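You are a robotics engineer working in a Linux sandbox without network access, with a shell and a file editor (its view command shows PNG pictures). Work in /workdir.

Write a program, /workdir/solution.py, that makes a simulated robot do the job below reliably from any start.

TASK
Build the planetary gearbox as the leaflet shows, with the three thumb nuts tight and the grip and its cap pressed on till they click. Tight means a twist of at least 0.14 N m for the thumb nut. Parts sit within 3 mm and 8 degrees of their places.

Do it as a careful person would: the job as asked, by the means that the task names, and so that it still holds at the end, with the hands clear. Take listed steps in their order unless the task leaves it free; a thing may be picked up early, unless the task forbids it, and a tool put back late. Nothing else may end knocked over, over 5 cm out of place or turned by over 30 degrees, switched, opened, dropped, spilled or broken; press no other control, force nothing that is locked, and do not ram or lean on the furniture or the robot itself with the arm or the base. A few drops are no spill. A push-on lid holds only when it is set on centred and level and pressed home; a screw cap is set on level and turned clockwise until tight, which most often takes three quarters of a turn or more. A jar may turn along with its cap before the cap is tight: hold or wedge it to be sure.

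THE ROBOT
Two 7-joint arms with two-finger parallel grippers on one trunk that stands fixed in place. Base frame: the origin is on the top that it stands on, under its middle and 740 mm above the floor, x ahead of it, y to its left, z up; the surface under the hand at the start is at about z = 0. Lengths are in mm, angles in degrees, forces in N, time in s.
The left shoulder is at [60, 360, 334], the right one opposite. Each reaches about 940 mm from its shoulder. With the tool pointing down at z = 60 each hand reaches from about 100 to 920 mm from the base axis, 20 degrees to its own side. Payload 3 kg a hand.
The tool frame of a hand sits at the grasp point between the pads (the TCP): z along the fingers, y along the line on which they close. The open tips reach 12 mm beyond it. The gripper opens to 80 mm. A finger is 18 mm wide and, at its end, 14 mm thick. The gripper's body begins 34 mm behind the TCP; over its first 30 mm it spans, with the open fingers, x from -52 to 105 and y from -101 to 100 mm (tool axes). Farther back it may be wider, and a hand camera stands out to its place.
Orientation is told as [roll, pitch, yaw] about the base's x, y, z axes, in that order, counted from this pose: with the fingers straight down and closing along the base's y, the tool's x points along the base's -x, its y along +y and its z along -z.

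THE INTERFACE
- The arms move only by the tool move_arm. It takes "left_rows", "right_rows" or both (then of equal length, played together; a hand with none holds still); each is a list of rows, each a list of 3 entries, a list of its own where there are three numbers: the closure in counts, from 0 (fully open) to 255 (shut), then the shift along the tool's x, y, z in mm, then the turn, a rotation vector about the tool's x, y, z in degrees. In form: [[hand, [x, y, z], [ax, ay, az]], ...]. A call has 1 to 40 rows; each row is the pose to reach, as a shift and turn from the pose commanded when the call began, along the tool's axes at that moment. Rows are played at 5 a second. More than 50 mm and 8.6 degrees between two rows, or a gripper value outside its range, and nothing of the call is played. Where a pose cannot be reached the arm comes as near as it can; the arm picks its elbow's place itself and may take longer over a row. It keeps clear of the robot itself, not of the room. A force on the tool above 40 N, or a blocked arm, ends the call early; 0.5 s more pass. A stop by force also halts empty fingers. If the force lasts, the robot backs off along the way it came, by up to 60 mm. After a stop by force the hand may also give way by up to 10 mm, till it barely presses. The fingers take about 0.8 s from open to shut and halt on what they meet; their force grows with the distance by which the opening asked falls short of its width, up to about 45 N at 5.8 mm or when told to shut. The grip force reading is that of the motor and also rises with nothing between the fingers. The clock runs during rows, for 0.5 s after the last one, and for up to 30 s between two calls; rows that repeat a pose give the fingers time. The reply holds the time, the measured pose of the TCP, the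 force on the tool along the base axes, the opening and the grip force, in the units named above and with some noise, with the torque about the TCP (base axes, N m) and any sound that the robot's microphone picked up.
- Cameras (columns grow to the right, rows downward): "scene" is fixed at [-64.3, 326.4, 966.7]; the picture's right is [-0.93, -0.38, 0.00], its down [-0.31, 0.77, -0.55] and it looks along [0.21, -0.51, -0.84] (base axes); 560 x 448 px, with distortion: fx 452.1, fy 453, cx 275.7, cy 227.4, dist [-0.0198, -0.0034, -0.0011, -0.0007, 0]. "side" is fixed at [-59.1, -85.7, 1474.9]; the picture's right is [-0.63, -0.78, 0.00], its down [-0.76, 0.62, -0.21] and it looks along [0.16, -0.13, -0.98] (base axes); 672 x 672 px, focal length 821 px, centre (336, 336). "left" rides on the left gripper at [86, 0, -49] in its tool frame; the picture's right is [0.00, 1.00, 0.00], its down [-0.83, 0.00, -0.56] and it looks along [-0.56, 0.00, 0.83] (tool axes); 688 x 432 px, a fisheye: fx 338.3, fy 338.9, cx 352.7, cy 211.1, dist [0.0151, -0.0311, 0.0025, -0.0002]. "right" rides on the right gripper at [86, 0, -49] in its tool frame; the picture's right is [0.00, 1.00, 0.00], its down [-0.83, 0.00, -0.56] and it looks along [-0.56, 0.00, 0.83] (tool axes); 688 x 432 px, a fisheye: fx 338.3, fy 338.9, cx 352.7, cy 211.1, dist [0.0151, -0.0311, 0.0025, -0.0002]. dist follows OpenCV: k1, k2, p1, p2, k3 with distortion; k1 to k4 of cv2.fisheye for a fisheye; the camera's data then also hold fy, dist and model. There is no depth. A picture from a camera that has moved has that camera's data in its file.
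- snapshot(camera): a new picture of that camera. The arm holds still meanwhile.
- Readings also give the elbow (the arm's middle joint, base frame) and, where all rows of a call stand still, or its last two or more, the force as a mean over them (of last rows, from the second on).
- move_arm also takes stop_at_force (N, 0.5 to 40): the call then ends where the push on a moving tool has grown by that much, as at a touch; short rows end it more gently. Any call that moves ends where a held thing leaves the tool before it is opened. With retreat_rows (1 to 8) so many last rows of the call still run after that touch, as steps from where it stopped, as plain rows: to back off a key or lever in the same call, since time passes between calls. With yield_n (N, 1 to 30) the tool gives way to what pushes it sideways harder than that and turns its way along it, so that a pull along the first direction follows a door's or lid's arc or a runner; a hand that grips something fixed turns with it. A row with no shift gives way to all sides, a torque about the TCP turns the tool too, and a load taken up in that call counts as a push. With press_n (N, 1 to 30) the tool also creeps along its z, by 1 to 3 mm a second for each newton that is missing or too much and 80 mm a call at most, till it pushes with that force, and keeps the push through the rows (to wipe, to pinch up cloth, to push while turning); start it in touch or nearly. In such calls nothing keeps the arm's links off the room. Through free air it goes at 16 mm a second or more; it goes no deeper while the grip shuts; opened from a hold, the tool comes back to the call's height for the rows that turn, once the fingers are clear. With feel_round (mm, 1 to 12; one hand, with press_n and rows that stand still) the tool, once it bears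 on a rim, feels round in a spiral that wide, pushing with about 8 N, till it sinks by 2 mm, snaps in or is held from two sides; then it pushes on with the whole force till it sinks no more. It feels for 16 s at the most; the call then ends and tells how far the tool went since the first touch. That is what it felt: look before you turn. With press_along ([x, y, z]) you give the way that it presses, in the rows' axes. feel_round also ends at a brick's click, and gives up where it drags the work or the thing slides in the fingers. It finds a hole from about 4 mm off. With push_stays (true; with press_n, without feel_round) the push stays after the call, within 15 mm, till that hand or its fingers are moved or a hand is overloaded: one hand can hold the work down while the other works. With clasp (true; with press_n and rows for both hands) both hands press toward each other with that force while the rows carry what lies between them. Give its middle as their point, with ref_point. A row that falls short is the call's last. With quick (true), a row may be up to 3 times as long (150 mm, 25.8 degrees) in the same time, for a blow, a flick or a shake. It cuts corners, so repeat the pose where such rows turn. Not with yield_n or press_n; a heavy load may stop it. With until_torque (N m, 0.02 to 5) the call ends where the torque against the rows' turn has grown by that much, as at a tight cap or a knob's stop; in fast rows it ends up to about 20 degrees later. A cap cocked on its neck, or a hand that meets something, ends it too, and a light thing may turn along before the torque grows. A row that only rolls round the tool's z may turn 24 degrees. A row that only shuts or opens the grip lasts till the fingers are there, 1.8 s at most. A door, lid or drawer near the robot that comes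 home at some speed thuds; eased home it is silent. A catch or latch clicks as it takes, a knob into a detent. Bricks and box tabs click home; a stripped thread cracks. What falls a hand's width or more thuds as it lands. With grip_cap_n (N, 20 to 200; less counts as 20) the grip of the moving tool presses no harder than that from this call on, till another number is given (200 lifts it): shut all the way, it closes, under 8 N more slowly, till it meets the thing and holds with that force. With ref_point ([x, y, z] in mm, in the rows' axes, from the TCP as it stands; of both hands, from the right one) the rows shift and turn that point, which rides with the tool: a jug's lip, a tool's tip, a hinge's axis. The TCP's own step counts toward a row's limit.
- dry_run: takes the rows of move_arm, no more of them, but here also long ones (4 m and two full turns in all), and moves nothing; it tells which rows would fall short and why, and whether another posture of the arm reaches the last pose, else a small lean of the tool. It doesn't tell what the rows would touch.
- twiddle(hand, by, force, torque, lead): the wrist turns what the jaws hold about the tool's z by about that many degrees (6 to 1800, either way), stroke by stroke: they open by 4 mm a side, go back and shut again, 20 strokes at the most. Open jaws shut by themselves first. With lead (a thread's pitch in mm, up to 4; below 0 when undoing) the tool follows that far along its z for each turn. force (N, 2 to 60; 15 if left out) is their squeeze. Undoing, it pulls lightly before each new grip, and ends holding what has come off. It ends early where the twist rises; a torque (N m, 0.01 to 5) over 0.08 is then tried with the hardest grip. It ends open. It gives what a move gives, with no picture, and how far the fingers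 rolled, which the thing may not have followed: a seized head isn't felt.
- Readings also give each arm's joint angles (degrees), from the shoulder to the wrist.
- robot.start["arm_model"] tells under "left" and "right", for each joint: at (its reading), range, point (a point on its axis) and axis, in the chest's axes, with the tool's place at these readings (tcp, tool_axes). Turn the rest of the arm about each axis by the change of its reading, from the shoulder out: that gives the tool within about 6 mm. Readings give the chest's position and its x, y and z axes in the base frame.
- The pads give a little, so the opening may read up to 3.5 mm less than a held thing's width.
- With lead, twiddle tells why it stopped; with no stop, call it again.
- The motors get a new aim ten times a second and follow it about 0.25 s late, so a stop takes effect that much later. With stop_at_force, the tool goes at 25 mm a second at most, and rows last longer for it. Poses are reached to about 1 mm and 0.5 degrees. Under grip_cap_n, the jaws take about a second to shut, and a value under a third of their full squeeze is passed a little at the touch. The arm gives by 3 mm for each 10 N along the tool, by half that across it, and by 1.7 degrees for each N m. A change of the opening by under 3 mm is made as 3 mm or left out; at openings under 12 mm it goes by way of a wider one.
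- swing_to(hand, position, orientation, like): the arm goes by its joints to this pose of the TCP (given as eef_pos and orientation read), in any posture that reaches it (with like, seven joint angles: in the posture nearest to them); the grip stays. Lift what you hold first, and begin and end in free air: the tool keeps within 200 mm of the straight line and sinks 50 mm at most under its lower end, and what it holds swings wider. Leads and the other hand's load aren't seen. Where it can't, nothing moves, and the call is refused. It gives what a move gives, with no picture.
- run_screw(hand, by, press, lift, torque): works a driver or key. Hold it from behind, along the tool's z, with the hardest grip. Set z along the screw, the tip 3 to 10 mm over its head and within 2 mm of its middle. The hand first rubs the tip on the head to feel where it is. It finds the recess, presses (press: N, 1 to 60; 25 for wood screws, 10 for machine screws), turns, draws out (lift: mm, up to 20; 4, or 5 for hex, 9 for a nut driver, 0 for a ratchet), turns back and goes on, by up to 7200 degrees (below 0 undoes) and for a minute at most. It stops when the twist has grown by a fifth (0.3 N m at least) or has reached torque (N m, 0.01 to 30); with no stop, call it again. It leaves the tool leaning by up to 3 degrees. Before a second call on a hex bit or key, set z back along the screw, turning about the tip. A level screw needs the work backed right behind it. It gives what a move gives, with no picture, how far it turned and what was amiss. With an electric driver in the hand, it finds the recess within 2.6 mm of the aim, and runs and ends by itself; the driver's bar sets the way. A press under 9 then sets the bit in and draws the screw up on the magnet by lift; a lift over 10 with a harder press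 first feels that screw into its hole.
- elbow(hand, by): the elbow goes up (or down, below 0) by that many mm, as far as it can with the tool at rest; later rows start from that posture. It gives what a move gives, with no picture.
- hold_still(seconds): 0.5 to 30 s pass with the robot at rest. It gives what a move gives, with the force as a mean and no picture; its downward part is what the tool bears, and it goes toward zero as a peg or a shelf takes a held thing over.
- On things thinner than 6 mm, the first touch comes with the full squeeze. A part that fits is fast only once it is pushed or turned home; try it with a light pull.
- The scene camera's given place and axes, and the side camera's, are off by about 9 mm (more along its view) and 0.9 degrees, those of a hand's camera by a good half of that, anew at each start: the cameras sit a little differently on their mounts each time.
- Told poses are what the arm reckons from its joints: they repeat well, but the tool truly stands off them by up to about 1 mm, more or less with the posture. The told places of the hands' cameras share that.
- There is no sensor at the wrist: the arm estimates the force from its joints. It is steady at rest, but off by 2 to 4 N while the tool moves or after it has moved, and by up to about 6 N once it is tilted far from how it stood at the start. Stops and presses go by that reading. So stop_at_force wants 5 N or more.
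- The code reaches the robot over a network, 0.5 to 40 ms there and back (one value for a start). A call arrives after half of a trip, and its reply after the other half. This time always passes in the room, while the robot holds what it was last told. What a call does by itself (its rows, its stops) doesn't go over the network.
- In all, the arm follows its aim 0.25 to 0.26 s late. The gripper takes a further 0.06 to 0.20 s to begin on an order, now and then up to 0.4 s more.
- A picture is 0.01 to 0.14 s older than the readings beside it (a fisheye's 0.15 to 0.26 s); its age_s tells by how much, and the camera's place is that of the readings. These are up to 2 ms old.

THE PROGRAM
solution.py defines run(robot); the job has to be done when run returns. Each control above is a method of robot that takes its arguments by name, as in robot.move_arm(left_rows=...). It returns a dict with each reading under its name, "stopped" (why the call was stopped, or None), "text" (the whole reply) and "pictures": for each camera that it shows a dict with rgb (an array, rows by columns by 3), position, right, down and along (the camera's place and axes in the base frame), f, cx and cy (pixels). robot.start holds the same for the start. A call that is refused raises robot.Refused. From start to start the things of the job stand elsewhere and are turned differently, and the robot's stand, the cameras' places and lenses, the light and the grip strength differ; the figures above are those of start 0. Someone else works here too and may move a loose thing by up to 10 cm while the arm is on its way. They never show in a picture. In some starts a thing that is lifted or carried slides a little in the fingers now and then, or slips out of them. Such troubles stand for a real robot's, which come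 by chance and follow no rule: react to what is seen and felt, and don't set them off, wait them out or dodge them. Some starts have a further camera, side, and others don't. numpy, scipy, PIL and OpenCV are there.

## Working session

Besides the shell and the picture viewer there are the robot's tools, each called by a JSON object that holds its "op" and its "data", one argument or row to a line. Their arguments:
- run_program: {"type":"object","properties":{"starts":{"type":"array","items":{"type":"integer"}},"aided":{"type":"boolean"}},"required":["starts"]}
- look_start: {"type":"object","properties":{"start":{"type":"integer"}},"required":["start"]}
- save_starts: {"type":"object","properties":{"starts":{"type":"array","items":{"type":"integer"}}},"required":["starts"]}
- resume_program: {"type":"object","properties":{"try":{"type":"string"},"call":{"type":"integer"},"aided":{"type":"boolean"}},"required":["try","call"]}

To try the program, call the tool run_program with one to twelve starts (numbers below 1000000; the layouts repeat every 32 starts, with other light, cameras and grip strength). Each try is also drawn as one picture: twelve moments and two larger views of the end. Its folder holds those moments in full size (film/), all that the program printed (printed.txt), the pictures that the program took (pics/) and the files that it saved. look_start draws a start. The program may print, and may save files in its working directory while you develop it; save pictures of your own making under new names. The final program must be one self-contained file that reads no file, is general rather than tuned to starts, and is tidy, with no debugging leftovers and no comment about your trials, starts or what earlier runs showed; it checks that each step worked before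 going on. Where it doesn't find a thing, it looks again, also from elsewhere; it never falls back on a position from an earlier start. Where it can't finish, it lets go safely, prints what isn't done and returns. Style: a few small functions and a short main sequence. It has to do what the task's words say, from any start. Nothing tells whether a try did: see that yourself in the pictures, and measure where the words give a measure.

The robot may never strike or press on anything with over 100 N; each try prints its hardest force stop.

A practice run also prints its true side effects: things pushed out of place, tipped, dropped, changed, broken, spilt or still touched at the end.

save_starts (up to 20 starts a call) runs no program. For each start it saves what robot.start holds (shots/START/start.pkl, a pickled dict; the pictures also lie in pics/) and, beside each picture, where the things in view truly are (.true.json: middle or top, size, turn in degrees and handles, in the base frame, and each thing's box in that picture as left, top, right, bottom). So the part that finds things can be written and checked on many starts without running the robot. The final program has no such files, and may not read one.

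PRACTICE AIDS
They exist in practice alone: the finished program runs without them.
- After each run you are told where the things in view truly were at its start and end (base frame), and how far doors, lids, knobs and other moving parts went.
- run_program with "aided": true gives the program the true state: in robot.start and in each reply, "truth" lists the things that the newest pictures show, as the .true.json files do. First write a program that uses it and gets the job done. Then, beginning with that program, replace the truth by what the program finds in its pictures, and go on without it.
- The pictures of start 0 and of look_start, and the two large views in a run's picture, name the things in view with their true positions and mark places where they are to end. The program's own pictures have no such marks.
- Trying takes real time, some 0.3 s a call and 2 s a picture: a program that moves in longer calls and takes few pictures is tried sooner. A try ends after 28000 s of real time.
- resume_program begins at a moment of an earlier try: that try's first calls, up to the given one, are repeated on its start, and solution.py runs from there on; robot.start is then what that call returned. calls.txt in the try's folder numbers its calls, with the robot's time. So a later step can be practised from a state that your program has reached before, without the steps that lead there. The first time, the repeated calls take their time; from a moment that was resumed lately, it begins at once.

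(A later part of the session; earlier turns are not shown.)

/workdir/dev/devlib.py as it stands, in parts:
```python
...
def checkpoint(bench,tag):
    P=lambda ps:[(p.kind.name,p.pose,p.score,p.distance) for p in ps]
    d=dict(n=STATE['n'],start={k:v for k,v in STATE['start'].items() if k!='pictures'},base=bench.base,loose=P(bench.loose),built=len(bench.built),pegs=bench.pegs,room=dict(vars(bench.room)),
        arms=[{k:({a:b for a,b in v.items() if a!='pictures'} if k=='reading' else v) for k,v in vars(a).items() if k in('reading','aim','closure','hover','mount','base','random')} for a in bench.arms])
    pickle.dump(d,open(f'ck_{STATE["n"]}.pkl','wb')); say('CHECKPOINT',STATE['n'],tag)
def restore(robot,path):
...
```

{"op": "run_program", "data": {
  "starts": [400,401,402,403,404,405,406,407,408,409,410,411],
  "aided": true
}}

```text
start 400: the program ran to its end; ended at 1204 s after 957 calls; force stops 0; side effects: none; picture: runs/038_start400/film.png
truly, at the start (base frame, mm): skate bearing middle [251.0, -343.0, 19.0], turned -89.0 degrees; skate bearing middle [252.0, -379.0, 19.0], turned -89.0 degrees; skate bearing middle [252.0, -415.0, 19.0], turned -89.0 degrees; skate bearing middle [253.0, -451.0, 19.0], turned -89.0 degrees; sun gear middle [387.0, -490.0, 23.0], turned 58.0 degrees; planet gear middle [455.0, -392.0, 12.0], turned 59.0 degrees; planet gear middle [474.0, -487.0, 12.0], turned 156.0 degrees; planet gear middle [193.0, -208.0, 12.0], turned 53.0 degrees; ring gear middle [184.0, -59.0, 8.0], turned 17.0 degrees; three-armed bridge middle [385.0, 9.0, 13.0], turned -124.0 degrees; thumb nut middle [289.0, 168.0, 7.0], turned -35.0 degrees; thumb nut middle [156.0, 146.0, 7.0], turned 149.0 degrees;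 thumb nut middle [374.0, 187.0, 7.0], turned -143.0 degrees; hand grip middle [54.0, -510.0, 18.0], turned -113.0 degrees; centre cap middle [172.0, -368.0, 8.0], turned 114.0 degrees; gearbox leaflet middle [630.0, -234.0, 133.0], turned -89.0 degrees
truly, at the end (base frame, mm): skate bearing middle [382.0, -200.0, 18.0], turned 1.0 degrees; skate bearing middle [319.0, -164.0, 18.0], turned -15.0 degrees; skate bearing middle [340.0, -200.0, 18.0], turned -99.0 degrees; skate bearing middle [319.0, -236.0, 18.0], turned -54.0 degrees; sun gear middle [340.0, -200.0, 36.0], turned 118.0 degrees; planet gear middle [319.0, -163.0, 26.0], turned 2.0 degrees; planet gear middle [319.0, -236.0, 26.0], turned -150.0 degrees; planet gear middle [382.0, -200.0, 26.0], turned -120.0 degrees; ring gear middle [184.0, -59.0, 8.0], turned 17.0 degrees; three-armed bridge middle [385.0, 9.0, 13.0], turned -124.0 degrees; thumb nut middle [289.0, 168.0, 7.0], turned -35.0 degrees; thumb nut middle [156.0, 146.0, 7.0], turned 149.0 degrees; thumb nut middle [374.0, 187.0, 7.0], turned -143.0 degrees; hand grip middle [54.0, -510.0, 18.0], turned -113.0 degrees; centre cap middle [172.0, -368.0, 8.0], turned 114.0 degrees; bearing holder middle [252.0, -397.0, 10.0], turned -89.0 degrees
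#951 ok 4:129 5:82 6:212 7:229

start 401: the program ran to its end; ended at 650 s after 558 calls; force stops 0; side effects: none; picture: runs/038_start401/film.png
truly, at the start (base frame, mm): skate bearing middle [356.0, -41.0, 19.0], turned -107.0 degrees; skate bearing middle [345.0, -76.0, 19.0], turned -107.0 degrees; skate bearing middle [334.0, -110.0, 19.0], turned -107.0 degrees; skate bearing middle [323.0, -144.0, 19.0], turned -107.0 degrees; sun gear middle [481.0, -202.0, 23.0], turned 89.0 degrees; planet gear middle [426.0, -28.0, 12.0], turned -180.0 degrees; planet gear middle [320.0, -254.0, 12.0], turned -65.0 degrees; planet gear middle [41.0, -88.0, 12.0], turned 161.0 degrees; ring gear middle [293.0, 328.0, 8.0], turned -89.0 degrees; three-armed bridge middle [445.0, 233.0, 13.0], turned -115.0 degrees; thumb nut middle [157.0, 131.0, 7.0], turned 30.0 degrees; thumb nut middle [355.0, 465.0, 7.0], turned -138.0 degrees; thumb nut middle [503.0, 138.0, 7.0], turned 21.0 degrees; hand grip middle [171.0, -250.0, 18.0], turned -125.0 degrees; centre cap middle [537.0, -246.0, 8.0], turned -3.0 degrees; gearbox leaflet middle [643.0, 110.0, 133.0], turned -89.0 degrees
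truly, at the end (base frame, mm): skate bearing middle [338.0, 40.0, 16.0], turned 138.0 degrees; skate bearing middle [340.0, 100.0, 18.0], turned -81.0 degrees; skate bearing middle [319.0, 136.0, 18.0], turned 27.0 degrees; skate bearing middle [382.0, 100.0, 18.0], turned -78.0 degrees; sun gear middle [481.0, -202.0, 23.0], turned 89.0 degrees; planet gear middle [426.0, -28.0, 12.0], turned -180.0 degrees; planet gear middle [320.0, -254.0, 12.0], turned -65.0 degrees; planet gear middle [41.0, -88.0, 12.0], turned 161.0 degrees; ring gear middle [293.0, 328.0, 8.0], turned -89.0 degrees; three-armed bridge middle [445.0, 233.0, 13.0], turned -115.0 degrees; thumb nut middle [157.0, 131.0, 7.0], turned 30.0 degrees; thumb nut middle [355.0, 465.0, 7.0], turned -138.0 degrees; thumb nut middle [503.0, 138.0, 7.0], turned 21.0 degrees; hand grip middle [171.0, -250.0, 18.0], turned -125.0 degrees; centre cap middle [537.0, -246.0, 8.0], turned -3.0 degrees; bearing holder middle [340.0, -93.0, 10.0], turned -107.0 degrees
#558 FAILED at 3 0:121 1:145 2:115 the bearing could not be brought to its place

start 402: the program ran to its end; ended at 2147 s after 1720 calls; force stops 2, the hardest at 40 N; side effects: none; picture: runs/038_start402/film.png
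truly, at the start (base frame, mm): skate bearing middle [270.0, -127.0, 19.0], turned -118.0 degrees; skate bearing middle [253.0, -159.0, 19.0], turned -118.0 degrees; skate bearing middle [237.0, -191.0, 19.0], turned -118.0 degrees; skate bearing middle [220.0, -223.0, 19.0], turned -118.0 degrees; sun gear middle [422.0, -77.0, 23.0], turned 41.0 degrees; planet gear middle [228.0, -378.0, 12.0], turned -67.0 degrees; planet gear middle [413.0, -214.0, 12.0], turned -128.0 degrees; planet gear middle [115.0, -148.0, 12.0], turned 169.0 degrees; ring gear middle [154.0, 148.0, 8.0], turned 177.0 degrees; three-armed bridge middle [317.0, 125.0, 13.0], turned -162.0 degrees; thumb nut middle [312.0, 256.0, 7.0], turned 46.0 degrees; thumb nut middle [398.0, 285.0, 7.0], turned -100.0 degrees; thumb nut middle [279.0, 311.0, 7.0], turned -2.0 degrees; hand grip middle [139.0, 8.0, 18.0], turned 129.0 degrees; centre cap middle [397.0, -327.0, 8.0], turned 148.0 degrees; gearbox leaflet middle [586.0, -15.0, 133.0], turned -89.0 degrees
truly, at the end (base frame, mm): skate bearing middle [269.0, 36.0, 18.0], turned -168.0 degrees; skate bearing middle [290.0, 0.0, 18.0], turned -74.0 degrees; skate bearing middle [470.0, 385.0, 10.0], turned -44.0 degrees; skate bearing middle [332.0, 0.0, 18.0], turned -73.0 degrees; sun gear middle [422.0, -77.0, 23.0], turned 41.0 degrees; planet gear middle [228.0, -378.0, 12.0], turned -67.0 degrees; planet gear middle [413.0, -214.0, 12.0], turned -128.0 degrees; planet gear middle [115.0, -148.0, 12.0], turned 169.0 degrees; ring gear middle [154.0, 148.0, 8.0], turned 177.0 degrees; three-armed bridge middle [317.0, 125.0, 13.0], turned -162.0 degrees; thumb nut middle [312.0, 256.0, 7.0], turned 46.0 degrees; thumb nut middle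 [398.0, 285.0, 7.0], turned -100.0 degrees; thumb nut middle [279.0, 311.0, 7.0], turned -2.0 degrees; hand grip middle [139.0, 8.0, 18.0], turned 129.0 degrees; centre cap middle [397.0, -327.0, 8.0], turned 148.0 degrees; bearing holder middle [245.0, -175.0, 10.0], turned -118.0 degrees
#1717 FAILED at 3 0:244 1:476 2:131 the bearing could not be brought to its place

start 403: the program ran to its end; ended at 529 s after 456 calls; force stops 0; side effects: none; picture: runs/038_start403/film.png
truly, at the start (base frame, mm): skate bearing middle [161.0, -223.0, 19.0], turned -54.0 degrees; skate bearing middle [182.0, -252.0, 19.0], turned -54.0 degrees; skate bearing middle [203.0, -281.0, 19.0], turned -54.0 degrees; skate bearing middle [225.0, -310.0, 19.0], turned -54.0 degrees; sun gear middle [344.0, -505.0, 23.0], turned 133.0 degrees; planet gear middle [410.0, -309.0, 12.0], turned -142.0 degrees; planet gear middle [285.0, -394.0, 12.0], turned 157.0 degrees; planet gear middle [170.0, -83.0, 12.0], turned -51.0 degrees; ring gear middle [189.0, 107.0, 8.0], turned -126.0 degrees; three-armed bridge middle [383.0, 67.0, 13.0], turned -129.0 degrees; thumb nut middle [184.0, 305.0, 7.0], turned -116.0 degrees; thumb nut middle [532.0, 279.0, 7.0], turned -74.0 degrees; thumb nut middle [281.0, 297.0, 7.0], turned -162.0 degrees; hand grip middle [431.0, -140.0, 18.0], turned 10.0 degrees; centre cap middle [359.0, -410.0, 8.0], turned -119.0 degrees; gearbox leaflet middle [635.0, 31.0, 133.0], turned -90.0 degrees
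truly, at the end (base frame, mm): skate bearing middle [382.0, -50.0, 18.0], turned -18.0 degrees; skate bearing middle [182.0, -252.0, 19.0], turned -54.0 degrees; skate bearing middle [346.0, -18.0, 16.0], turned 49.0 degrees; skate bearing middle [340.0, -50.0, 18.0], turned 85.0 degrees; sun gear middle [344.0, -505.0, 23.0], turned 133.0 degrees; planet gear middle [410.0, -309.0, 12.0], turned -142.0 degrees; planet gear middle [285.0, -394.0, 12.0], turned 157.0 degrees; planet gear middle [170.0, -83.0, 12.0], turned -51.0 degrees; ring gear middle [189.0, 107.0, 8.0], turned -126.0 degrees; three-armed bridge middle [383.0, 67.0, 13.0], turned -129.0 degrees; thumb nut middle [184.0, 305.0, 7.0], turned -116.0 degrees; thumb nut middle [532.0, 279.0, 7.0], turned -74.0 degrees; thumb nut middle [281.0, 297.0, 7.0], turned -162.0 degrees; hand grip middle [431.0, -140.0, 18.0], turned 10.0 degrees; centre cap middle [359.0, -410.0, 8.0], turned -119.0 degrees; gearbox leaflet middle [635.0, 31.0, 133.0], turned -90.0 degrees
#454 FAILED at 2 0:143 1:156 the bearing could not be brought to its place

start 404: the program ran to its end; ended at 898 s after 773 calls; force stops 2, the hardest at 40 N; side effects: none; picture: runs/038_start404/film.png
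truly, at the start (base frame, mm): skate bearing middle [202.0, -19.0, 19.0], turned -92.0 degrees; skate bearing middle [201.0, -55.0, 19.0], turned -92.0 degrees; skate bearing middle [200.0, -91.0, 19.0], turned -92.0 degrees; skate bearing middle [198.0, -127.0, 19.0], turned -92.0 degrees; sun gear middle [412.0, -147.0, 23.0], turned 37.0 degrees; planet gear middle [380.0, -253.0, 12.0], turned -170.0 degrees; planet gear middle [149.0, 127.0, 12.0], turned -157.0 degrees; planet gear middle [152.0, -228.0, 12.0], turned 72.0 degrees; ring gear middle [280.0, 279.0, 8.0], turned -95.0 degrees; three-armed bridge middle [446.0, 26.0, 13.0], turned 132.0 degrees; thumb nut middle [411.0, 382.0, 7.0], turned 179.0 degrees; thumb nut middle [262.0, 438.0, 7.0], turned 138.0 degrees; thumb nut middle [346.0, 453.0, 7.0], turned 123.0 degrees; hand grip middle [417.0, 186.0, 18.0], turned 100.0 degrees; centre cap middle [302.0, -222.0, 8.0], turned 130.0 degrees; gearbox leaflet middle [643.0, 38.0, 133.0], turned -90.0 degrees
truly, at the end (base frame, mm): skate bearing middle [319.0, 136.0, 18.0], turned 86.0 degrees; skate bearing middle [340.0, 100.0, 18.0], turned -107.0 degrees; skate bearing middle [382.0, 100.0, 18.0], turned -55.0 degrees; skate bearing middle [424.0, 147.0, 4.0], turned -114.0 degrees; sun gear middle [412.0, -147.0, 23.0], turned 37.0 degrees; planet gear middle [380.0, -253.0, 12.0], turned -170.0 degrees; planet gear middle [149.0, 127.0, 12.0], turned -157.0 degrees; planet gear middle [152.0, -228.0, 12.0], turned 72.0 degrees; ring gear middle [280.0, 279.0, 8.0], turned -95.0 degrees; three-armed bridge middle [446.0, 26.0, 13.0], turned 132.0 degrees; thumb nut middle [411.0, 382.0, 7.0], turned 179.0 degrees; thumb nut middle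 [262.0, 438.0, 7.0], turned 138.0 degrees; thumb nut middle [346.0, 453.0, 7.0], turned 123.0 degrees; hand grip middle [417.0, 186.0, 18.0], turned 100.0 degrees; centre cap middle [302.0, -222.0, 8.0], turned 130.0 degrees; bearing holder middle [200.0, -73.0, 10.0], turned -92.0 degrees
#773 FAILED at 3 0:89 1:75 2:491 the bearing could not be brought to its place

start 405: the program ran to its end; ended at 804 s after 685 calls; force stops 0; side effects: none; picture: runs/038_start405/film.png
truly, at the start (base frame, mm): skate bearing middle [245.0, -26.0, 19.0], turned -61.0 degrees; skate bearing middle [263.0, -57.0, 19.0], turned -61.0 degrees; skate bearing middle [280.0, -89.0, 19.0], turned -61.0 degrees; skate bearing middle [297.0, -121.0, 19.0], turned -61.0 degrees; sun gear middle [173.0, 118.0, 23.0], turned 12.0 degrees; planet gear middle [95.0, 42.0, 12.0], turned -65.0 degrees; planet gear middle [190.0, -221.0, 12.0], turned 127.0 degrees; planet gear middle [458.0, -97.0, 12.0], turned -1.0 degrees; ring gear middle [274.0, 319.0, 8.0], turned 59.0 degrees; three-armed bridge middle [457.0, 270.0, 13.0], turned -80.0 degrees; thumb nut middle [298.0, 514.0, 7.0], turned 17.0 degrees; thumb nut middle [111.0, 461.0, 7.0], turned -2.0 degrees; thumb nut middle [548.0, 321.0, 7.0], turned 175.0 degrees; hand grip middle [399.0, -202.0, 18.0], turned 140.0 degrees; centre cap middle [452.0, 117.0, 8.0], turned 100.0 degrees; gearbox leaflet middle [620.0, 27.0, 133.0], turned -90.0 degrees
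truly, at the end (base frame, mm): skate bearing middle [382.0, 100.0, 18.0], turned -41.0 degrees; skate bearing middle [319.0, 137.0, 18.0], turned -36.0 degrees; skate bearing middle [340.0, 100.0, 18.0], turned -59.0 degrees; skate bearing middle [319.0, 64.0, 18.0], turned -80.0 degrees; sun gear middle [340.0, 100.0, 36.0], turned 60.0 degrees; planet gear middle [319.0, 64.0, 26.0], turned -150.0 degrees; planet gear middle [320.0, 137.0, 26.0], turned -150.0 degrees; planet gear middle [383.0, 100.0, 26.0], turned 28.0 degrees; ring gear middle [274.0, 319.0, 8.0], turned 59.0 degrees; three-armed bridge middle [457.0, 270.0, 13.0], turned -80.0 degrees; thumb nut middle [298.0, 514.0, 7.0], turned 17.0 degrees; thumb nut middle [111.0, 461.0, 7.0], turned -2.0 degrees; thumb nut middle [548.0, 321.0, 7.0], turned 175.0 degrees; hand grip middle [399.0, -202.0, 18.0], turned 140.0 degrees; centre cap middle [452.0, 117.0, 8.0], turned 100.0 degrees; bearing holder middle [272.0, -73.0, 10.0], turned -62.0 degrees
#685 ok 4:131 5:21 6:140 7:163

start 406: the program ran to its end; ended at 912 s after 772 calls; force stops 2, the hardest at 40 N; side effects: none; picture: runs/038_start406/film.png
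truly, at the start (base frame, mm): skate bearing middle [353.0, -288.0, 19.0], turned -109.0 degrees; skate bearing middle [341.0, -322.0, 19.0], turned -109.0 degrees; skate bearing middle [330.0, -356.0, 19.0], turned -109.0 degrees; skate bearing middle [318.0, -390.0, 19.0], turned -109.0 degrees; sun gear middle [445.0, -267.0, 23.0], turned 77.0 degrees; planet gear middle [372.0, -480.0, 12.0], turned -166.0 degrees; planet gear middle [202.0, -138.0, 12.0], turned 168.0 degrees; planet gear middle [504.0, -374.0, 12.0], turned -57.0 degrees; ring gear middle [305.0, 127.0, 8.0], turned -87.0 degrees; three-armed bridge middle [464.0, 85.0, 13.0], turned 104.0 degrees; thumb nut middle [122.0, 62.0, 7.0], turned -22.0 degrees; thumb nut middle [323.0, 328.0, 7.0], turned 49.0 degrees; thumb nut middle [505.0, 182.0, 7.0], turned -98.0 degrees; hand grip middle [239.0, -482.0, 18.0], turned -52.0 degrees; centre cap middle [456.0, -52.0, 8.0], turned 139.0 degrees; printed pot middle [660.0, -520.0, 35.0], turned -90.0 degrees
truly, at the end (base frame, mm): skate bearing middle [319.0, -136.0, 18.0], turned -178.0 degrees; skate bearing middle [340.0, -100.0, 18.0], turned -78.0 degrees; skate bearing middle [319.0, -63.0, 18.0], turned -109.0 degrees; skate bearing middle [382.0, -100.0, 18.0], turned -97.0 degrees; sun gear middle [445.0, -267.0, 23.0], turned 77.0 degrees; planet gear middle [372.0, -480.0, 12.0], turned -166.0 degrees; planet gear middle [202.0, -138.0, 12.0], turned 168.0 degrees; planet gear middle [504.0, -374.0, 12.0], turned -57.0 degrees; ring gear middle [305.0, 127.0, 8.0], turned -87.0 degrees; three-armed bridge middle [464.0, 85.0, 13.0], turned 104.0 degrees; thumb nut middle [122.0, 62.0, 7.0], turned -22.0 degrees; thumb nut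 middle [323.0, 328.0, 7.0], turned 49.0 degrees; thumb nut middle [505.0, 182.0, 7.0], turned -98.0 degrees; hand grip middle [239.0, -482.0, 18.0], turned -52.0 degrees; centre cap middle [456.0, -52.0, 8.0], turned 139.0 degrees; bearing holder middle [335.0, -339.0, 10.0], turned -109.0 degrees
#772 ok 0:87 1:119 2:322 3:131

start 407: the program ran to its end; ended at 695 s after 610 calls; force stops 0; side effects: none; picture: runs/038_start407/film.png
truly, at the start (base frame, mm): skate bearing middle [232.0, -149.0, 19.0], turned -87.0 degrees; skate bearing middle [234.0, -185.0, 19.0], turned -87.0 degrees; skate bearing middle [236.0, -221.0, 19.0], turned -87.0 degrees; skate bearing middle [238.0, -257.0, 19.0], turned -87.0 degrees; sun gear middle [334.0, -269.0, 23.0], turned 57.0 degrees; planet gear middle [425.0, -338.0, 12.0], turned -56.0 degrees; planet gear middle [145.0, -151.0, 12.0], turned -130.0 degrees; planet gear middle [459.0, -170.0, 12.0], turned 49.0 degrees; ring gear middle [166.0, 101.0, 8.0], turned 71.0 degrees; three-armed bridge middle [371.0, 364.0, 13.0], turned 26.0 degrees; thumb nut middle [474.0, 123.0, 7.0], turned -44.0 degrees; thumb nut middle [389.0, 258.0, 7.0], turned -110.0 degrees; thumb nut middle [315.0, 234.0, 7.0], turned 90.0 degrees; hand grip middle [363.0, -128.0, 18.0], turned -161.0 degrees; centre cap middle [293.0, -188.0, 8.0], turned -140.0 degrees; gearbox leaflet middle [624.0, -6.0, 133.0], turned -89.0 degrees
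truly, at the end (base frame, mm): skate bearing middle [340.0, 0.0, 18.0], turned -71.0 degrees; skate bearing middle [382.0, 0.0, 18.0], turned -54.0 degrees; skate bearing middle [319.0, 36.0, 18.0], turned -57.0 degrees; skate bearing middle [319.0, -36.0, 18.0], turned -56.0 degrees; sun gear middle [341.0, 0.0, 36.0], turned -180.0 degrees; planet gear middle [320.0, 36.0, 26.0], turned -30.0 degrees; planet gear middle [319.0, -36.0, 26.0], turned -1.0 degrees; planet gear middle [382.0, 1.0, 26.0], turned 61.0 degrees; ring gear middle [166.0, 101.0, 8.0], turned 71.0 degrees; three-armed bridge middle [371.0, 364.0, 13.0], turned 26.0 degrees; thumb nut middle [474.0, 123.0, 7.0], turned -44.0 degrees; thumb nut middle [389.0, 258.0, 7.0], turned -110.0 degrees; thumb nut middle [315.0, 234.0, 7.0], turned 90.0 degrees; hand grip middle [363.0, -128.0, 18.0], turned -161.0 degrees; centre cap middle [293.0, -188.0, 8.0], turned -140.0 degrees; bearing holder middle [235.0, -203.0, 10.0], turned -87.0 degrees
#610 ok 4:132 5:21 6:115 7:113

start 408: the program ran to its end; ended at 1125 s after 914 calls; force stops 1, the hardest at 40 N; side effects: gearbox bearing on the floor; picture: runs/038_start408/film.png
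truly, at the start (base frame, mm): skate bearing middle [117.0, -157.0, 19.0], turned -58.0 degrees; skate bearing middle [137.0, -187.0, 19.0], turned -58.0 degrees; skate bearing middle [156.0, -218.0, 19.0], turned -58.0 degrees; skate bearing middle [175.0, -248.0, 19.0], turned -58.0 degrees; sun gear middle [159.0, -73.0, 23.0], turned -105.0 degrees; planet gear middle [483.0, -11.0, 12.0], turned -175.0 degrees; planet gear middle [344.0, -121.0, 12.0], turned -105.0 degrees; planet gear middle [538.0, -378.0, 12.0], turned 95.0 degrees; ring gear middle [240.0, 240.0, 8.0], turned 121.0 degrees; three-armed bridge middle [436.0, 103.0, 13.0], turned 86.0 degrees; thumb nut middle [551.0, 326.0, 7.0], turned 24.0 degrees; thumb nut middle [397.0, 354.0, 7.0], turned 131.0 degrees; thumb nut middle [431.0, 205.0, 7.0], turned 162.0 degrees; hand grip middle [479.0, -280.0, 18.0], turned 41.0 degrees; centre cap middle [343.0, -220.0, 8.0], turned 98.0 degrees; gearbox leaflet middle [631.0, 7.0, 133.0], turned -87.0 degrees
truly, at the end (base frame, mm): skate bearing middle [382.0, 0.0, 18.0], turned -25.0 degrees; skate bearing middle [340.0, 0.0, 18.0], turned -43.0 degrees; skate bearing middle [319.0, 37.0, 18.0], turned 22.0 degrees; skate bearing middle [-359.0, 132.0, -729.0], turned -5.0 degrees; sun gear middle [159.0, -73.0, 23.0], turned -105.0 degrees; planet gear middle [483.0, -11.0, 12.0], turned -175.0 degrees; planet gear middle [344.0, -121.0, 12.0], turned -105.0 degrees; planet gear middle [538.0, -378.0, 12.0], turned 95.0 degrees; ring gear middle [240.0, 240.0, 8.0], turned 121.0 degrees; three-armed bridge middle [436.0, 103.0, 13.0], turned 86.0 degrees; thumb nut middle [551.0, 326.0, 7.0], turned 24.0 degrees; thumb nut middle [397.0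, 354.0, 7.0], turned 131.0 degrees; thumb nut middle [431.0, 205.0, 7.0], turned 162.0 degrees; hand grip middle [479.0, -280.0, 18.0], turned 41.0 degrees; centre cap middle [343.0, -220.0, 8.0], turned 98.0 degrees; bearing holder middle [146.0, -203.0, 10.0], turned -58.0 degrees
#906 FAILED at 3 0:275 1:217 2:174 the bearing could not be brought to its place

start 409: the program ran to its end; ended at 1081 s after 894 calls; force stops 0; side effects: none; picture: runs/038_start409/film.png
truly, at the start (base frame, mm): skate bearing middle [252.0, -200.0, 19.0], turned -60.0 degrees; skate bearing middle [270.0, -231.0, 19.0], turned -60.0 degrees; skate bearing middle [288.0, -262.0, 19.0], turned -60.0 degrees; skate bearing middle [307.0, -293.0, 19.0], turned -60.0 degrees; sun gear middle [479.0, -189.0, 23.0], turned -7.0 degrees; planet gear middle [463.0, -55.0, 12.0], turned -109.0 degrees; planet gear middle [186.0, 24.0, 12.0], turned 169.0 degrees; planet gear middle [176.0, -52.0, 12.0], turned -150.0 degrees; ring gear middle [233.0, 179.0, 8.0], turned 126.0 degrees; three-armed bridge middle [467.0, 81.0, 13.0], turned 7.0 degrees; thumb nut middle [501.0, 182.0, 7.0], turned 8.0 degrees; thumb nut middle [212.0, 324.0, 7.0], turned -30.0 degrees; thumb nut middle [431.0, 350.0, 7.0], turned -109.0 degrees; hand grip middle [404.0, -163.0, 18.0], turned -118.0 degrees; centre cap middle [360.0, -368.0, 8.0], turned 92.0 degrees; notebook middle [620.0, 480.0, 7.0], turned -12.0 degrees
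truly, at the end (base frame, mm): skate bearing middle [319.0, -36.0, 18.0], turned 95.0 degrees; skate bearing middle [340.0, 0.0, 18.0], turned -44.0 degrees; skate bearing middle [319.0, 37.0, 18.0], turned 147.0 degrees; skate bearing middle [382.0, 0.0, 18.0], turned -39.0 degrees; sun gear middle [479.0, -189.0, 23.0], turned -7.0 degrees; planet gear middle [463.0, -55.0, 12.0], turned -109.0 degrees; planet gear middle [186.0, 24.0, 12.0], turned 169.0 degrees; planet gear middle [176.0, -52.0, 12.0], turned -150.0 degrees; ring gear middle [233.0, 179.0, 8.0], turned 126.0 degrees; three-armed bridge middle [467.0, 81.0, 13.0], turned 7.0 degrees; thumb nut middle [501.0, 182.0, 7.0], turned 8.0 degrees; thumb nut middle [212.0, 324.0, 7.0], turned -30.0 degrees; thumb nut middle [431.0, 350.0, 7.0], turned -109.0 degrees; hand grip middle [404.0, -163.0, 18.0], turned -118.0 degrees; centre cap middle [360.0, -368.0, 8.0], turned 92.0 degrees; bearing holder middle [279.0, -246.0, 10.0], turned -60.0 degrees
#894 ok 0:133 1:177 2:357 3:115

start 410: the program ran to its end; ended at 454 s after 416 calls; force stops 0; side effects: none; picture: runs/038_start410/film.png
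truly, at the start (base frame, mm): skate bearing middle [311.0, -147.0, 19.0], turned -104.0 degrees; skate bearing middle [302.0, -182.0, 19.0], turned -104.0 degrees; skate bearing middle [293.0, -217.0, 19.0], turned -104.0 degrees; skate bearing middle [285.0, -252.0, 19.0], turned -104.0 degrees; sun gear middle [386.0, -105.0, 23.0], turned 143.0 degrees; planet gear middle [472.0, 96.0, 12.0], turned -151.0 degrees; planet gear middle [191.0, -247.0, 12.0], turned 170.0 degrees; planet gear middle [86.0, -13.0, 12.0], turned -5.0 degrees; ring gear middle [311.0, 228.0, 8.0], turned 89.0 degrees; three-armed bridge middle [465.0, 292.0, 13.0], turned -10.0 degrees; thumb nut middle [386.0, 101.0, 7.0], turned 41.0 degrees; thumb nut middle [331.0, 435.0, 7.0], turned 67.0 degrees; thumb nut middle [105.0, 156.0, 7.0], turned 57.0 degrees; hand grip middle [70.0, -81.0, 18.0], turned -92.0 degrees; centre cap middle [460.0, -189.0, 8.0], turned -22.0 degrees; gearbox leaflet middle [621.0, 15.0, 133.0], turned -90.0 degrees
truly, at the end (base frame, mm): skate bearing middle [340.0, 0.0, 18.0], turned -86.0 degrees; skate bearing middle [382.0, 0.0, 18.0], turned -75.0 degrees; skate bearing middle [319.0, 36.0, 18.0], turned -90.0 degrees; skate bearing middle [319.0, -37.0, 18.0], turned -105.0 degrees; sun gear middle [340.0, 0.0, 36.0], turned 127.0 degrees; planet gear middle [295.0, 134.0, 18.0], turned 50.0 degrees; planet gear middle [191.0, -247.0, 12.0], turned 170.0 degrees; planet gear middle [86.0, -13.0, 12.0], turned -5.0 degrees; ring gear middle [311.0, 228.0, 8.0], turned 89.0 degrees; three-armed bridge middle [465.0, 292.0, 13.0], turned -10.0 degrees; thumb nut middle [386.0, 101.0, 7.0], turned 40.0 degrees; thumb nut middle [331.0, 435.0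, 7.0], turned 67.0 degrees; thumb nut middle [105.0, 156.0, 7.0], turned 57.0 degrees; hand grip middle [70.0, -81.0, 18.0], turned -92.0 degrees; centre cap middle [460.0, -189.0, 8.0], turned -22.0 degrees; bearing holder middle [298.0, -199.0, 10.0], turned -104.0 degrees
#416 FAILED at 5 4:136 the planet gear could not be brought to its place

start 411: the program ran to its end; ended at 624 s after 542 calls; force stops 0; side effects: none; picture: runs/038_start411/film.png
truly, at the start (base frame, mm): skate bearing middle [279.0, -121.0, 19.0], turned -98.0 degrees; skate bearing middle [275.0, -156.0, 19.0], turned -98.0 degrees; skate bearing middle [270.0, -192.0, 19.0], turned -98.0 degrees; skate bearing middle [265.0, -228.0, 19.0], turned -98.0 degrees; sun gear middle [183.0, 169.0, 23.0], turned 63.0 degrees; planet gear middle [399.0, 101.0, 12.0], turned 129.0 degrees; planet gear middle [53.0, -153.0, 12.0], turned -130.0 degrees; planet gear middle [372.0, -238.0, 12.0], turned 18.0 degrees; ring gear middle [236.0, 371.0, 8.0], turned 175.0 degrees; three-armed bridge middle [408.0, 237.0, 13.0], turned 122.0 degrees; thumb nut middle [154.0, 41.0, 7.0], turned -75.0 degrees; thumb nut middle [379.0, 346.0, 7.0], turned 49.0 degrees; thumb nut middle [437.0, 380.0, 7.0], turned -150.0 degrees; hand grip middle [450.0, -142.0, 18.0], turned -84.0 degrees; centre cap middle [134.0, -155.0, 8.0], turned 112.0 degrees; gearbox leaflet middle [586.0, 149.0, 133.0], turned -91.0 degrees
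truly, at the end (base frame, mm): skate bearing middle [269.0, 87.0, 18.0], turned -114.0 degrees; skate bearing middle [290.0, 50.0, 18.0], turned -97.0 degrees; skate bearing middle [269.0, 14.0, 18.0], turned -94.0 degrees; skate bearing middle [332.0, 50.0, 18.0], turned -68.0 degrees; sun gear middle [183.0, 169.0, 23.0], turned 63.0 degrees; planet gear middle [399.0, 101.0, 12.0], turned 129.0 degrees; planet gear middle [53.0, -153.0, 12.0], turned -130.0 degrees; planet gear middle [372.0, -238.0, 12.0], turned 18.0 degrees; ring gear middle [236.0, 371.0, 8.0], turned 175.0 degrees; three-armed bridge middle [408.0, 237.0, 13.0], turned 122.0 degrees; thumb nut middle [154.0, 41.0, 7.0], turned -75.0 degrees; thumb nut middle [379.0, 346.0, 7.0], turned 49.0 degrees; thumb nut middle [437.0, 380.0, 7.0], turned -150.0 degrees; hand grip middle [450.0, -142.0, 18.0], turned -84.0 degrees; centre cap middle [134.0, -155.0, 8.0], turned 112.0 degrees; bearing holder middle [272.0, -174.0, 10.0], turned -98.0 degrees
#541 ok 0:139 1:89 2:133 3:68
```

```bash
cd /workdir/runs; for s in 401 403 404 410 402; do echo "== $s"; awk '/DROPPED/{n=NR} {a[NR]=$0} END{for(i=n;i<=NR;i++) print a[i]}' 038_start$s/out.txt | grep -E "^(DROPPED|EXAMINE|ONRIM|PLAN|PRINT)" | cut -c1-190 | sed 's/PRINT Trying again, since//' | uniq -c | head -$([ $s = 402 ] && echo 22 || echo 9); done
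```

```text
== 401
      1 DROPPED 3 bearing [ 19.58 -21.89   0.  ] [338.1   42.2   75.13]
      1  DROP.
      1 EXAMINE bearing [338.85  41.59  15.19] tilt 4 score 0.91 low 10.9 TRUE [('skate bearing', [338.0, 40.0, 16.0], 0)]
      1 PLAN bearing [339.05  41.73  11.69] 0.91 right cost 9.7 lean 26 open 34 suits False
      1  the fingers met something beside the bearing.
      1 EXAMINE bearing [338.78  41.71  15.19] tilt 4 score 0.94 low 11.0 TRUE [('skate bearing', [338.0, 40.0, 16.0], 0)]
     14  no hand can take the bearing.
      1 PRINT FAILED at 3 0:121 1:145 2:115 the bearing could not be brought to its place
== 403
      1 DROPPED 2 bearing [25.53 -5.94  0.  ] [345.69 -19.37  75.83]
      1  DROP.
      1 EXAMINE bearing [347.01 -17.93  15.83] tilt 5 score 0.96 low 11.4 TRUE [('skate bearing', [346.0, -18.0, 16.0], 0), ('skate bearing', [340.0, -50.0, 18.0], 0)]
     15  no hand can take the bearing.
      1 PRINT FAILED at 2 0:143 1:156 the bearing could not be brought to its place
== 404
      1 DROPPED 2 bearing [  7.4  -11.34   0.  ] [326.43 125.39  74.85]
      1  DROP.
      1 EXAMINE bearing [358.31 159.74  14.97] tilt 1 score 1.00 low 11.2 TRUE [('skate bearing', [358.0, 160.0, 16.0], 0)]
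      1 PLAN bearing [358.38 159.77  11.47] 1.00 right cost 8.7 lean 29 open 34 suits False
      1  the fingers did not close on the bearing.
      1 EXAMINE bearing [354.61 161.08  14.98] tilt 2 score 0.98 low 11.0 TRUE [('skate bearing', [354.0, 161.0, 16.0], 0)]
      1 PLAN bearing [354.76 161.1   11.49] 0.98 right cost 9.0 lean 28 open 34 suits False
      1  the fingers did not close on the bearing.
      1 EXAMINE bearing [350.66 160.41  14.52] tilt 1 score 1.00 low 10.8 TRUE [('skate bearing', [351.0, 160.0, 16.0], 0)]
== 410
      1 DROPPED 5 planet gear [-5.4   3.56  0.  ] [376.78   3.61  77.14]
      1  DROP.
      1 EXAMINE planet gear [295.08 134.01  17.32] tilt 130 score 0.98 low -0.4 TRUE [('planet gear', [295.0, 134.0, 18.0], 131)]
     15  no hand can take the planet gear.
      1 PRINT FAILED at 5 4:136 the planet gear could not be brought to its place
== 402
      1 DROPPED 2 bearing [-19.    -3.44   0.  ] [250.09  33.77  76.32]
      1  DROP.
      1 EXAMINE bearing [250.28  33.07  14.97] tilt 0 score 0.86 low 11.4 TRUE [('skate bearing', [250.0, 33.0, 16.0], 0)]
      1 PLAN bearing [250.3   33.06  11.47] 0.86 right cost 9.3 lean 30 open 34 suits False
      1 EXAMINE bearing [ 465.84 -427.67    3.5 ] tilt 0 score 0.91 low 0.0 TRUE [('skate bearing', [466.0, -428.0, 4.0], 0)]
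      1 PLAN bearing [ 465.84 -427.67    0.  ] 0.91 right cost 7.3 lean 0 open 34 suits True
      1 EXAMINE bearing [ 252.77 -109.11   11.99] tilt 108 score 0.23 low 0.4 TRUE []
      1 EXAMINE bearing [ 256.7 -125.     3.5] tilt 0 score 0.15 low 0.0 TRUE []
      1 EXAMINE bearing [ 277.6  -133.65   40.18] tilt 56 score 0.31 low 29.1 TRUE []
      1 EXAMINE bearing [ 278.27 -115.86    3.5 ] tilt 0 score 0.12 low -0.0 TRUE []
      1 EXAMINE bearing [269.01 141.37  18.5 ] tilt 0 score 0.20 low 15.0 TRUE []
      1 EXAMINE bearing [322.79  77.43   3.5 ] tilt 0 score 0.00 low 0.0 TRUE []
      1 EXAMINE bearing [142.91   6.5    3.5 ] tilt 0 score 0.10 low 0.0 TRUE [('hand grip', [139.0, 8.0, 18.0], 0)]
      1 EXAMINE bearing [154.06  10.26   3.5 ] tilt 0 score 0.01 low 0.0 TRUE [('hand grip', [139.0, 8.0, 18.0], 0)]
      1 EXAMINE bearing [137.73   0.03   3.5 ] tilt 0 score 0.11 low 0.0 TRUE [('hand grip', [139.0, 8.0, 18.0], 0)]
      1 EXAMINE bearing [ 21.8  437.69   3.5 ] tilt 0 score 0.00 low 0.0 TRUE []
      1 EXAMINE bearing [ 198.77 -244.38   12.34] tilt 72 score 0.32 low 0.8 TRUE []
      1 EXAMINE bearing [ 223.15 -208.86    3.5 ] tilt 0 score 0.00 low 0.0 TRUE [('bearing holder', [245.0, -175.0, 10.0], 0)]
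      1 EXAMINE bearing [ 217.3  -241.71    9.04] tilt 66 score 0.34 low -2.4 TRUE []
      1 EXAMINE bearing [ 229.86 -210.4     3.5 ] tilt 0 score 0.00 low 0.0 TRUE [('bearing holder', [245.0, -175.0, 10.0], 0)]
      1 EXAMINE bearing [  80.02 -207.07   18.5 ] tilt 0 score 0.00 low 15.0 TRUE []
      1 EXAMINE bearing [  74.83 -212.05  139.94] tilt 34 score 0.39 low 131.6 TRUE []
```

```bash
cd /workdir/runs; for s in 404 402 406 408 409; do echo "== $s"; grep -E "^(DROPPED|EXAMINE|ONRIM|PLAN|PRINT|CHECK)" 038_start$s/out.txt | awk '!/^EXAMINE|^ONRIM/ || /score (0\.[6-9]|1\.)/' | sed 's/PRINT Trying again, since//; s/skate bearing//g; s/bearing//g; s/  */ /g; s/CHECKPOINT/CK/; s/EXAMINE/EX/' | grep -v "DROP\.$" | cut -c1-105 | uniq -c | sed 's/^ *1 //' | tail -n $([ $s = 404 ] && echo 42 || echo 28); done
```

```text
== 404
PLAN [358.38 159.77 11.47] 1.00 right cost 8.7 lean 29 open 34 suits False
 the fingers did not close on the .
EX [354.61 161.08 14.98] tilt 2 score 0.98 low 11.0 TRUE [('', [354.0, 161.0, 16.0], 0)]
PLAN [354.76 161.1 11.49] 0.98 right cost 9.0 lean 28 open 34 suits False
 the fingers did not close on the .
EX [350.66 160.41 14.52] tilt 1 score 1.00 low 10.8 TRUE [('', [351.0, 160.0, 16.0], 0)]
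PLAN [350.72 160.44 11.02] 1.00 right cost 9.6 lean 29 open 34 suits False
 the fingers met something beside the .
EX [350.61 160.43 14.5 ] tilt 1 score 0.99 low 10.8 TRUE [('', [351.0, 160.0, 16.0], 0)]
PLAN [350.66 160.45 11. ] 0.99 right cost 9.7 lean 29 open 34 suits False
 the fingers met something beside the .
EX [350.79 160.4 14.69] tilt 2 score 0.99 low 10.9 TRUE [('', [351.0, 160.0, 16.0], 0)]
PLAN [350.88 160.44 11.19] 0.99 right cost 9.4 lean 28 open 34 suits False
 the fingers did not close on the .
EX [346.79 158.24 14.58] tilt 0 score 0.99 low 11.0 TRUE [('', [347.0, 158.0, 16.0], 0)]
PLAN [346.81 158.24 11.08] 0.99 right cost 9.6 lean 30 open 34 suits False
 the fingers met something beside the .
EX [346.71 158.35 14.63] tilt 1 score 0.99 low 11.0 TRUE [('', [347.0, 158.0, 16.0], 0)]
PLAN [346.75 158.36 11.13] 0.99 right cost 9.5 lean 29 open 34 suits False
 the fingers did not close on the .
EX [342.36 157.78 14.54] tilt 0 score 0.99 low 11.0 TRUE [('', [342.0, 158.0, 16.0], 0)]
PLAN [342.38 157.79 11.04] 0.99 right cost 9.6 lean 30 open 34 suits False
 the fingers met something beside the .
EX [342.28 157.74 14.78] tilt 1 score 0.98 low 11.1 TRUE [('', [342.0, 158.0, 16.0], 0)]
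PLAN [342.34 157.77 11.28] 0.98 right cost 9.3 lean 29 open 34 suits False
 the fingers met something beside the .
EX [342.31 157.88 14.52] tilt 0 score 1.00 low 10.9 TRUE [('', [342.0, 158.0, 16.0], 0)]
PLAN [342.34 157.88 11.02] 1.00 right cost 9.6 lean 30 open 34 suits False
 the fingers met something beside the .
EX [342.42 157.85 14.8 ] tilt 1 score 0.99 low 11.0 TRUE [('', [342.0, 158.0, 16.0], 0)]
PLAN [342.5 157.89 11.3 ] 0.99 right cost 9.3 lean 29 open 34 suits False
 the fingers did not close on the .
EX [338.85 155.24 14.57] tilt 1 score 1.00 low 10.9 TRUE [('', [339.0, 155.0, 16.0], 0)]
PLAN [338.89 155.24 11.07] 1.00 right cost 10.4 lean 42 open 34 suits False
 the fingers did not close on the .
EX [332.64 145.98 14.51] tilt 0 score 0.95 low 10.9 TRUE [('', [333.0, 146.0, 16.0], 0)]
PLAN [332.66 145.97 11.01] 0.95 right cost 9.5 lean 30 open 34 suits False
EX [322.8 -66.11 3.5 ] tilt 0 score 0.84 low 0.0 TRUE [('', [323.0, -66.0, 4.0], 0)]
PLAN [322.8 -66.11 0. ] 0.84 left cost 7.9 lean 0 open 34 suits True
CK 773 seat 3 
     16  no hand can take the .
PRINT FAILED at 3 0:89 1:75 2:491 the could not be brought to its place
== 402
EX [333.43 -46.62 15.44] tilt 1 score 1.00 low 11.7 TRUE [('', [334.0, -47.0, 16.0], 0)]
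PLAN [333.49 -46.63 11.94] 1.00 left cost 8.2 lean 29 open 34 suits False
 the fingers met something beside the .
EX [333.52 -46.59 15.49] tilt 2 score 0.99 low 11.5 TRUE [('', [334.0, -47.0, 16.0], 0)]
PLAN [333.64 -46.67 11.99] 0.99 left cost 8.0 lean 28 open 34 suits False
EX [ 370.31 -139.92 3.5 ] tilt 0 score 0.96 low 0.0 TRUE [('', [371.0, -140.0, 4.0], 0)]
PLAN [ 253.06 -158.56 15. ] 0.95 left cost 3.0 lean 0 open 34 suits True
CK 356 seat 1 
PLAN [ 236.36 -190.72 15. ] 1.00 left cost 1.6 lean 0 open 34 suits True
DROPPED 1 [ 7.81 -7.88 0. ] [339.72 -7.4 76.76]
EX [328.34 -25.68 15.74] tilt 1 score 0.94 low 12.1 TRUE []
PLAN [328.38 -25.67 12.24] 0.94 left cost 8.1 lean 30 open 34 suits False
EX [ 70.19 390.77 -579.55] tilt 63 score 0.65 low -590.9 TRUE []
EX [527.85 197.47 -65.29] tilt 80 score 0.82 low -76.7 TRUE []
PLAN [ 219.78 -222.36 15. ] 0.99 left cost 2.5 lean 0 open 34 suits True
CK 832 seat 2 
PLAN [ 371.11 -140.09 0. ] 0.72 left cost 6.8 lean 0 open 34 suits True
DROPPED 2 [-19. -3.44 0. ] [250.09 33.77 76.32]
EX [250.28 33.07 14.97] tilt 0 score 0.86 low 11.4 TRUE [('', [250.0, 33.0, 16.0], 0)]
PLAN [250.3 33.06 11.47] 0.86 right cost 9.3 lean 30 open 34 suits False
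EX [ 465.84 -427.67 3.5 ] tilt 0 score 0.91 low 0.0 TRUE [('', [466.0, -428.0, 4.0], 0)]
PLAN [ 465.84 -427.67 0. ] 0.91 right cost 7.3 lean 0 open 34 suits True
CK 963 seat 3 
EX [ -14.81 343.45 -158.49] tilt 57 score 0.82 low -169.6 TRUE []
 no is to be seen.
EX [ -17.43 344.17 -161.78] tilt 79 score 0.78 low -173.2 TRUE []
 no is to be seen.
PRINT FAILED at 3 0:244 1:476 2:131 the could not be brought to its place
== 406
PLAN [466.02 315.33 0. ] 0.90 left cost 6.8 lean 0 open 34 suits True
DROPPED 2 [ 7.41 17.75 0. ] [326.55 -47.03 76.02]
EX [325.54 -48.09 15.39] tilt 0 score 0.99 low 11.8 TRUE [('', [325.0, -48.0, 16.0], 0)]
PLAN [325.56 -48.1 11.89] 0.99 left cost 8.2 lean 30 open 34 suits False
 the fingers did not close on the .
EX [310.59 -39.11 15.9 ] tilt 2 score 0.98 low 12.0 TRUE [('', [310.0, -39.0, 16.0], 0)]
PLAN [310.71 -39.08 12.41] 0.98 right cost 7.1 lean 14 open 34 suits False
 the fingers met something beside the .
EX [310.83 -39.05 15.8 ] tilt 3 score 0.97 low 11.6 TRUE [('', [310.0, -39.0, 16.0], 0)]
PLAN [311.04 -39.02 12.31] 0.97 right cost 8.0 lean 28 open 34 suits False
EX [304.1 -42.9 14.92] tilt 3 score 0.97 low 10.9 TRUE [('', [303.0, -44.0, 16.0], 0)]
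PLAN [304.16 -42.75 11.42] 0.97 right cost 8.9 lean 27 open 34 suits False
 the fingers met something beside the .
EX [303.81 -44.1 15.84] tilt 3 score 0.99 low 11.9 TRUE [('', [303.0, -44.0, 16.0], 0)]
PLAN [303.96 -44.13 12.34] 0.99 left cost 7.7 lean 13 open 34 suits False
 the fingers did not close on the .
EX [301.87 -45.92 16.04] tilt 3 score 0.95 low 11.9 TRUE [('', [301.0, -46.0, 16.0], 0)]
PLAN [302.06 -45.84 12.55] 0.95 left cost 8.3 lean 12 open 34 suits False
EX [441.53 293.1 3.5 ] tilt 0 score 0.96 low 0.0 TRUE [('', [441.0, 293.0, 4.0], 0)]
PLAN [441.53 293.1 0. ] 0.96 right cost 7.6 lean 0 open 34 suits True
CK 641 seat 3 
PLAN [218.65 -41.59 0. ] 0.99 right cost 7.5 lean 0 open 34 suits True
DROPPED 3 [-4.58 -3.59 0. ] [ 315.05 -140.31 75.11]
EX [ 298.9 -133.81 15.85] tilt 4 score 0.97 low 11.5 TRUE [('', [298.0, -134.0, 16.0], 0)]
PLAN [ 299.16 -133.85 12.36] 0.97 left cost 7.2 lean 11 open 34 suits False
EX [442.04 292.6 3.5 ] tilt 0 score 0.96 low 0.0 TRUE [('', [442.0, 292.0, 4.0], 0)]
PLAN [442.04 292.6 0. ] 0.96 left cost 8.0 lean 0 open 34 suits True
PRINT ok 0:87 1:119 2:322 3:131
== 408
EX [389.16 41.59 15.03] tilt 5 score 0.94 low 10.6 TRUE []
PLAN [389.18 41.89 11.55] 0.94 right cost 8.5 lean 25 open 34 suits False
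 the fingers met something beside the .
EX [389.56 41.44 15.33] tilt 5 score 0.90 low 10.9 TRUE []
PLAN [389.84 41.56 11.84] 0.90 right cost 8.2 lean 10 open 34 suits False
 the fingers did not close on the .
EX [390.79 29.36 15.31] tilt 3 score 0.95 low 11.3 TRUE [('', [391.0, 30.0, 16.0], 180)]
PLAN [390.94 29.44 11.82] 0.95 right cost 8.4 lean 27 open 34 suits False
EX [ 417.63 -427.56 3.5 ] tilt 0 score 0.92 low 0.0 TRUE [('', [418.0, -428.0, 4.0], 180)]
PLAN [ 417.63 -427.56 0. ] 0.92 right cost 7.7 lean 0 open 34 suits True
CK 609 seat 2 
PLAN [ 154.93 -217.59 15. ] 0.97 left cost 3.1 lean -15 open 34 suits False
EX [ 417.58 -163.83 3.5 ] tilt 0 score 0.96 low 0.0 TRUE [('', [418.0, -164.0, 4.0], 0)]
PLAN [ 417.58 -163.83 0. ] 0.96 left cost 7.3 lean 0 open 34 suits True
DROPPED 2 [-19.33 -7.62 0. ] [299.48 28.68 75.55]
EX [299.93 28.51 15.33] tilt 4 score 0.95 low 11.1 TRUE [('', [300.0, 29.0, 16.0], 0)]
PLAN [300.15 28.6 11.84] 0.95 right cost 8.1 lean 11 open 34 suits False
EX [ 416.6 -427.57 3.5 ] tilt 0 score 0.94 low 0.0 TRUE [('', [417.0, -428.0, 4.0], 0)]
PLAN [ 416.6 -427.57 0. ] 0.94 right cost 7.8 lean 0 open 34 suits True
CK 783 seat 3 
PLAN [ 174.36 -248.39 15. ] 0.85 left cost 12.3 lean 0 open 34 suits True
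DROPPED 3 [-31.59 -13.68 0. ] [287.3 -49.75 75.59]
EX [ 195.06 -259.1 7.2 ] tilt 80 score 0.71 low -4.2 TRUE []
PLAN [ 193.41 -256.07 6.6 ] 0.71 right cost 30.5 lean 48 open 17 suits False
 the fingers did not close on the .
EX [ 182.93 -266.47 8.29] tilt 80 score 0.72 low -3.1 TRUE []
     14  no hand can take the .
PRINT FAILED at 3 0:275 1:217 2:174 the could not be brought to its place
== 409
 the fingers met something beside the .
EX [281.82 15.43 14.53] tilt 1 score 0.98 low 10.9 TRUE [('', [282.0, 15.0, 16.0], 180)]
PLAN [281.84 15.46 11.03] 0.98 right cost 10.6 lean 42 open 34 suits False
 the fingers met something beside the .
EX [281.98 15.29 14.82] tilt 0 score 0.99 low 11.2 TRUE [('', [282.0, 15.0, 16.0], 180)]
PLAN [282.01 15.29 11.32] 0.99 left cost 9.8 lean 30 open 34 suits False
 the fingers met something beside the .
EX [282.01 15.34 14.95] tilt 0 score 0.98 low 11.4 TRUE [('', [282.0, 15.0, 16.0], 180)]
PLAN [282.04 15.35 11.45] 0.98 right cost 9.4 lean 30 open 34 suits False
 the fingers met something beside the .
EX [282.03 15.42 14.93] tilt 0 score 0.99 low 11.4 TRUE [('', [282.0, 15.0, 16.0], 180)]
PLAN [282.05 15.41 11.43] 0.99 right cost 9.6 lean 30 open 34 suits False
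 the fingers met something beside the .
EX [282. 15.27 14.76] tilt 1 score 0.99 low 11.2 TRUE [('', [282.0, 15.0, 16.0], 180)]
PLAN [282.03 15.28 11.26] 0.99 right cost 10.0 lean 30 open 34 suits False
 the fingers met something beside the .
EX [282. 15.14 15.23] tilt 1 score 0.99 low 11.6 TRUE [('', [282.0, 15.0, 16.0], 180)]
PLAN [282.04 15.15 11.73] 0.99 right cost 8.8 lean 14 open 34 suits False
EX [ 370.24 -500.28 3.5 ] tilt 0 score 0.96 low 0.0 TRUE [('', [370.0, -501.0, 4.0], 180)]
PLAN [ 465.96 -428.06 0. ] 0.76 right cost 7.5 lean 0 open 34 suits True
CK 779 seat 3 
PLAN [ 370.24 -500.28 0. ] 0.96 right cost 7.3 lean 0 open 34 suits True
DROPPED 3 [-33.07 -25.7 0. ] [285.13 -61.85 75.71]
EX [260.13 -82.54 5.48] tilt 13 score 0.94 low -0.4 TRUE [('', [260.0, -83.0, 6.0], 14)]
PLAN [260.73 -82.04 2.07] 0.94 left cost 1.0 lean 13 open 34 suits False
EX [392.34 196.9 3.5 ] tilt 0 score 0.99 low 0.0 TRUE [('', [393.0, 197.0, 4.0], 0)]
PLAN [392.34 196.9 0. ] 0.99 right cost 7.3 lean 0 open 34 suits True
PRINT ok 0:133 1:177 2:357 3:115
```

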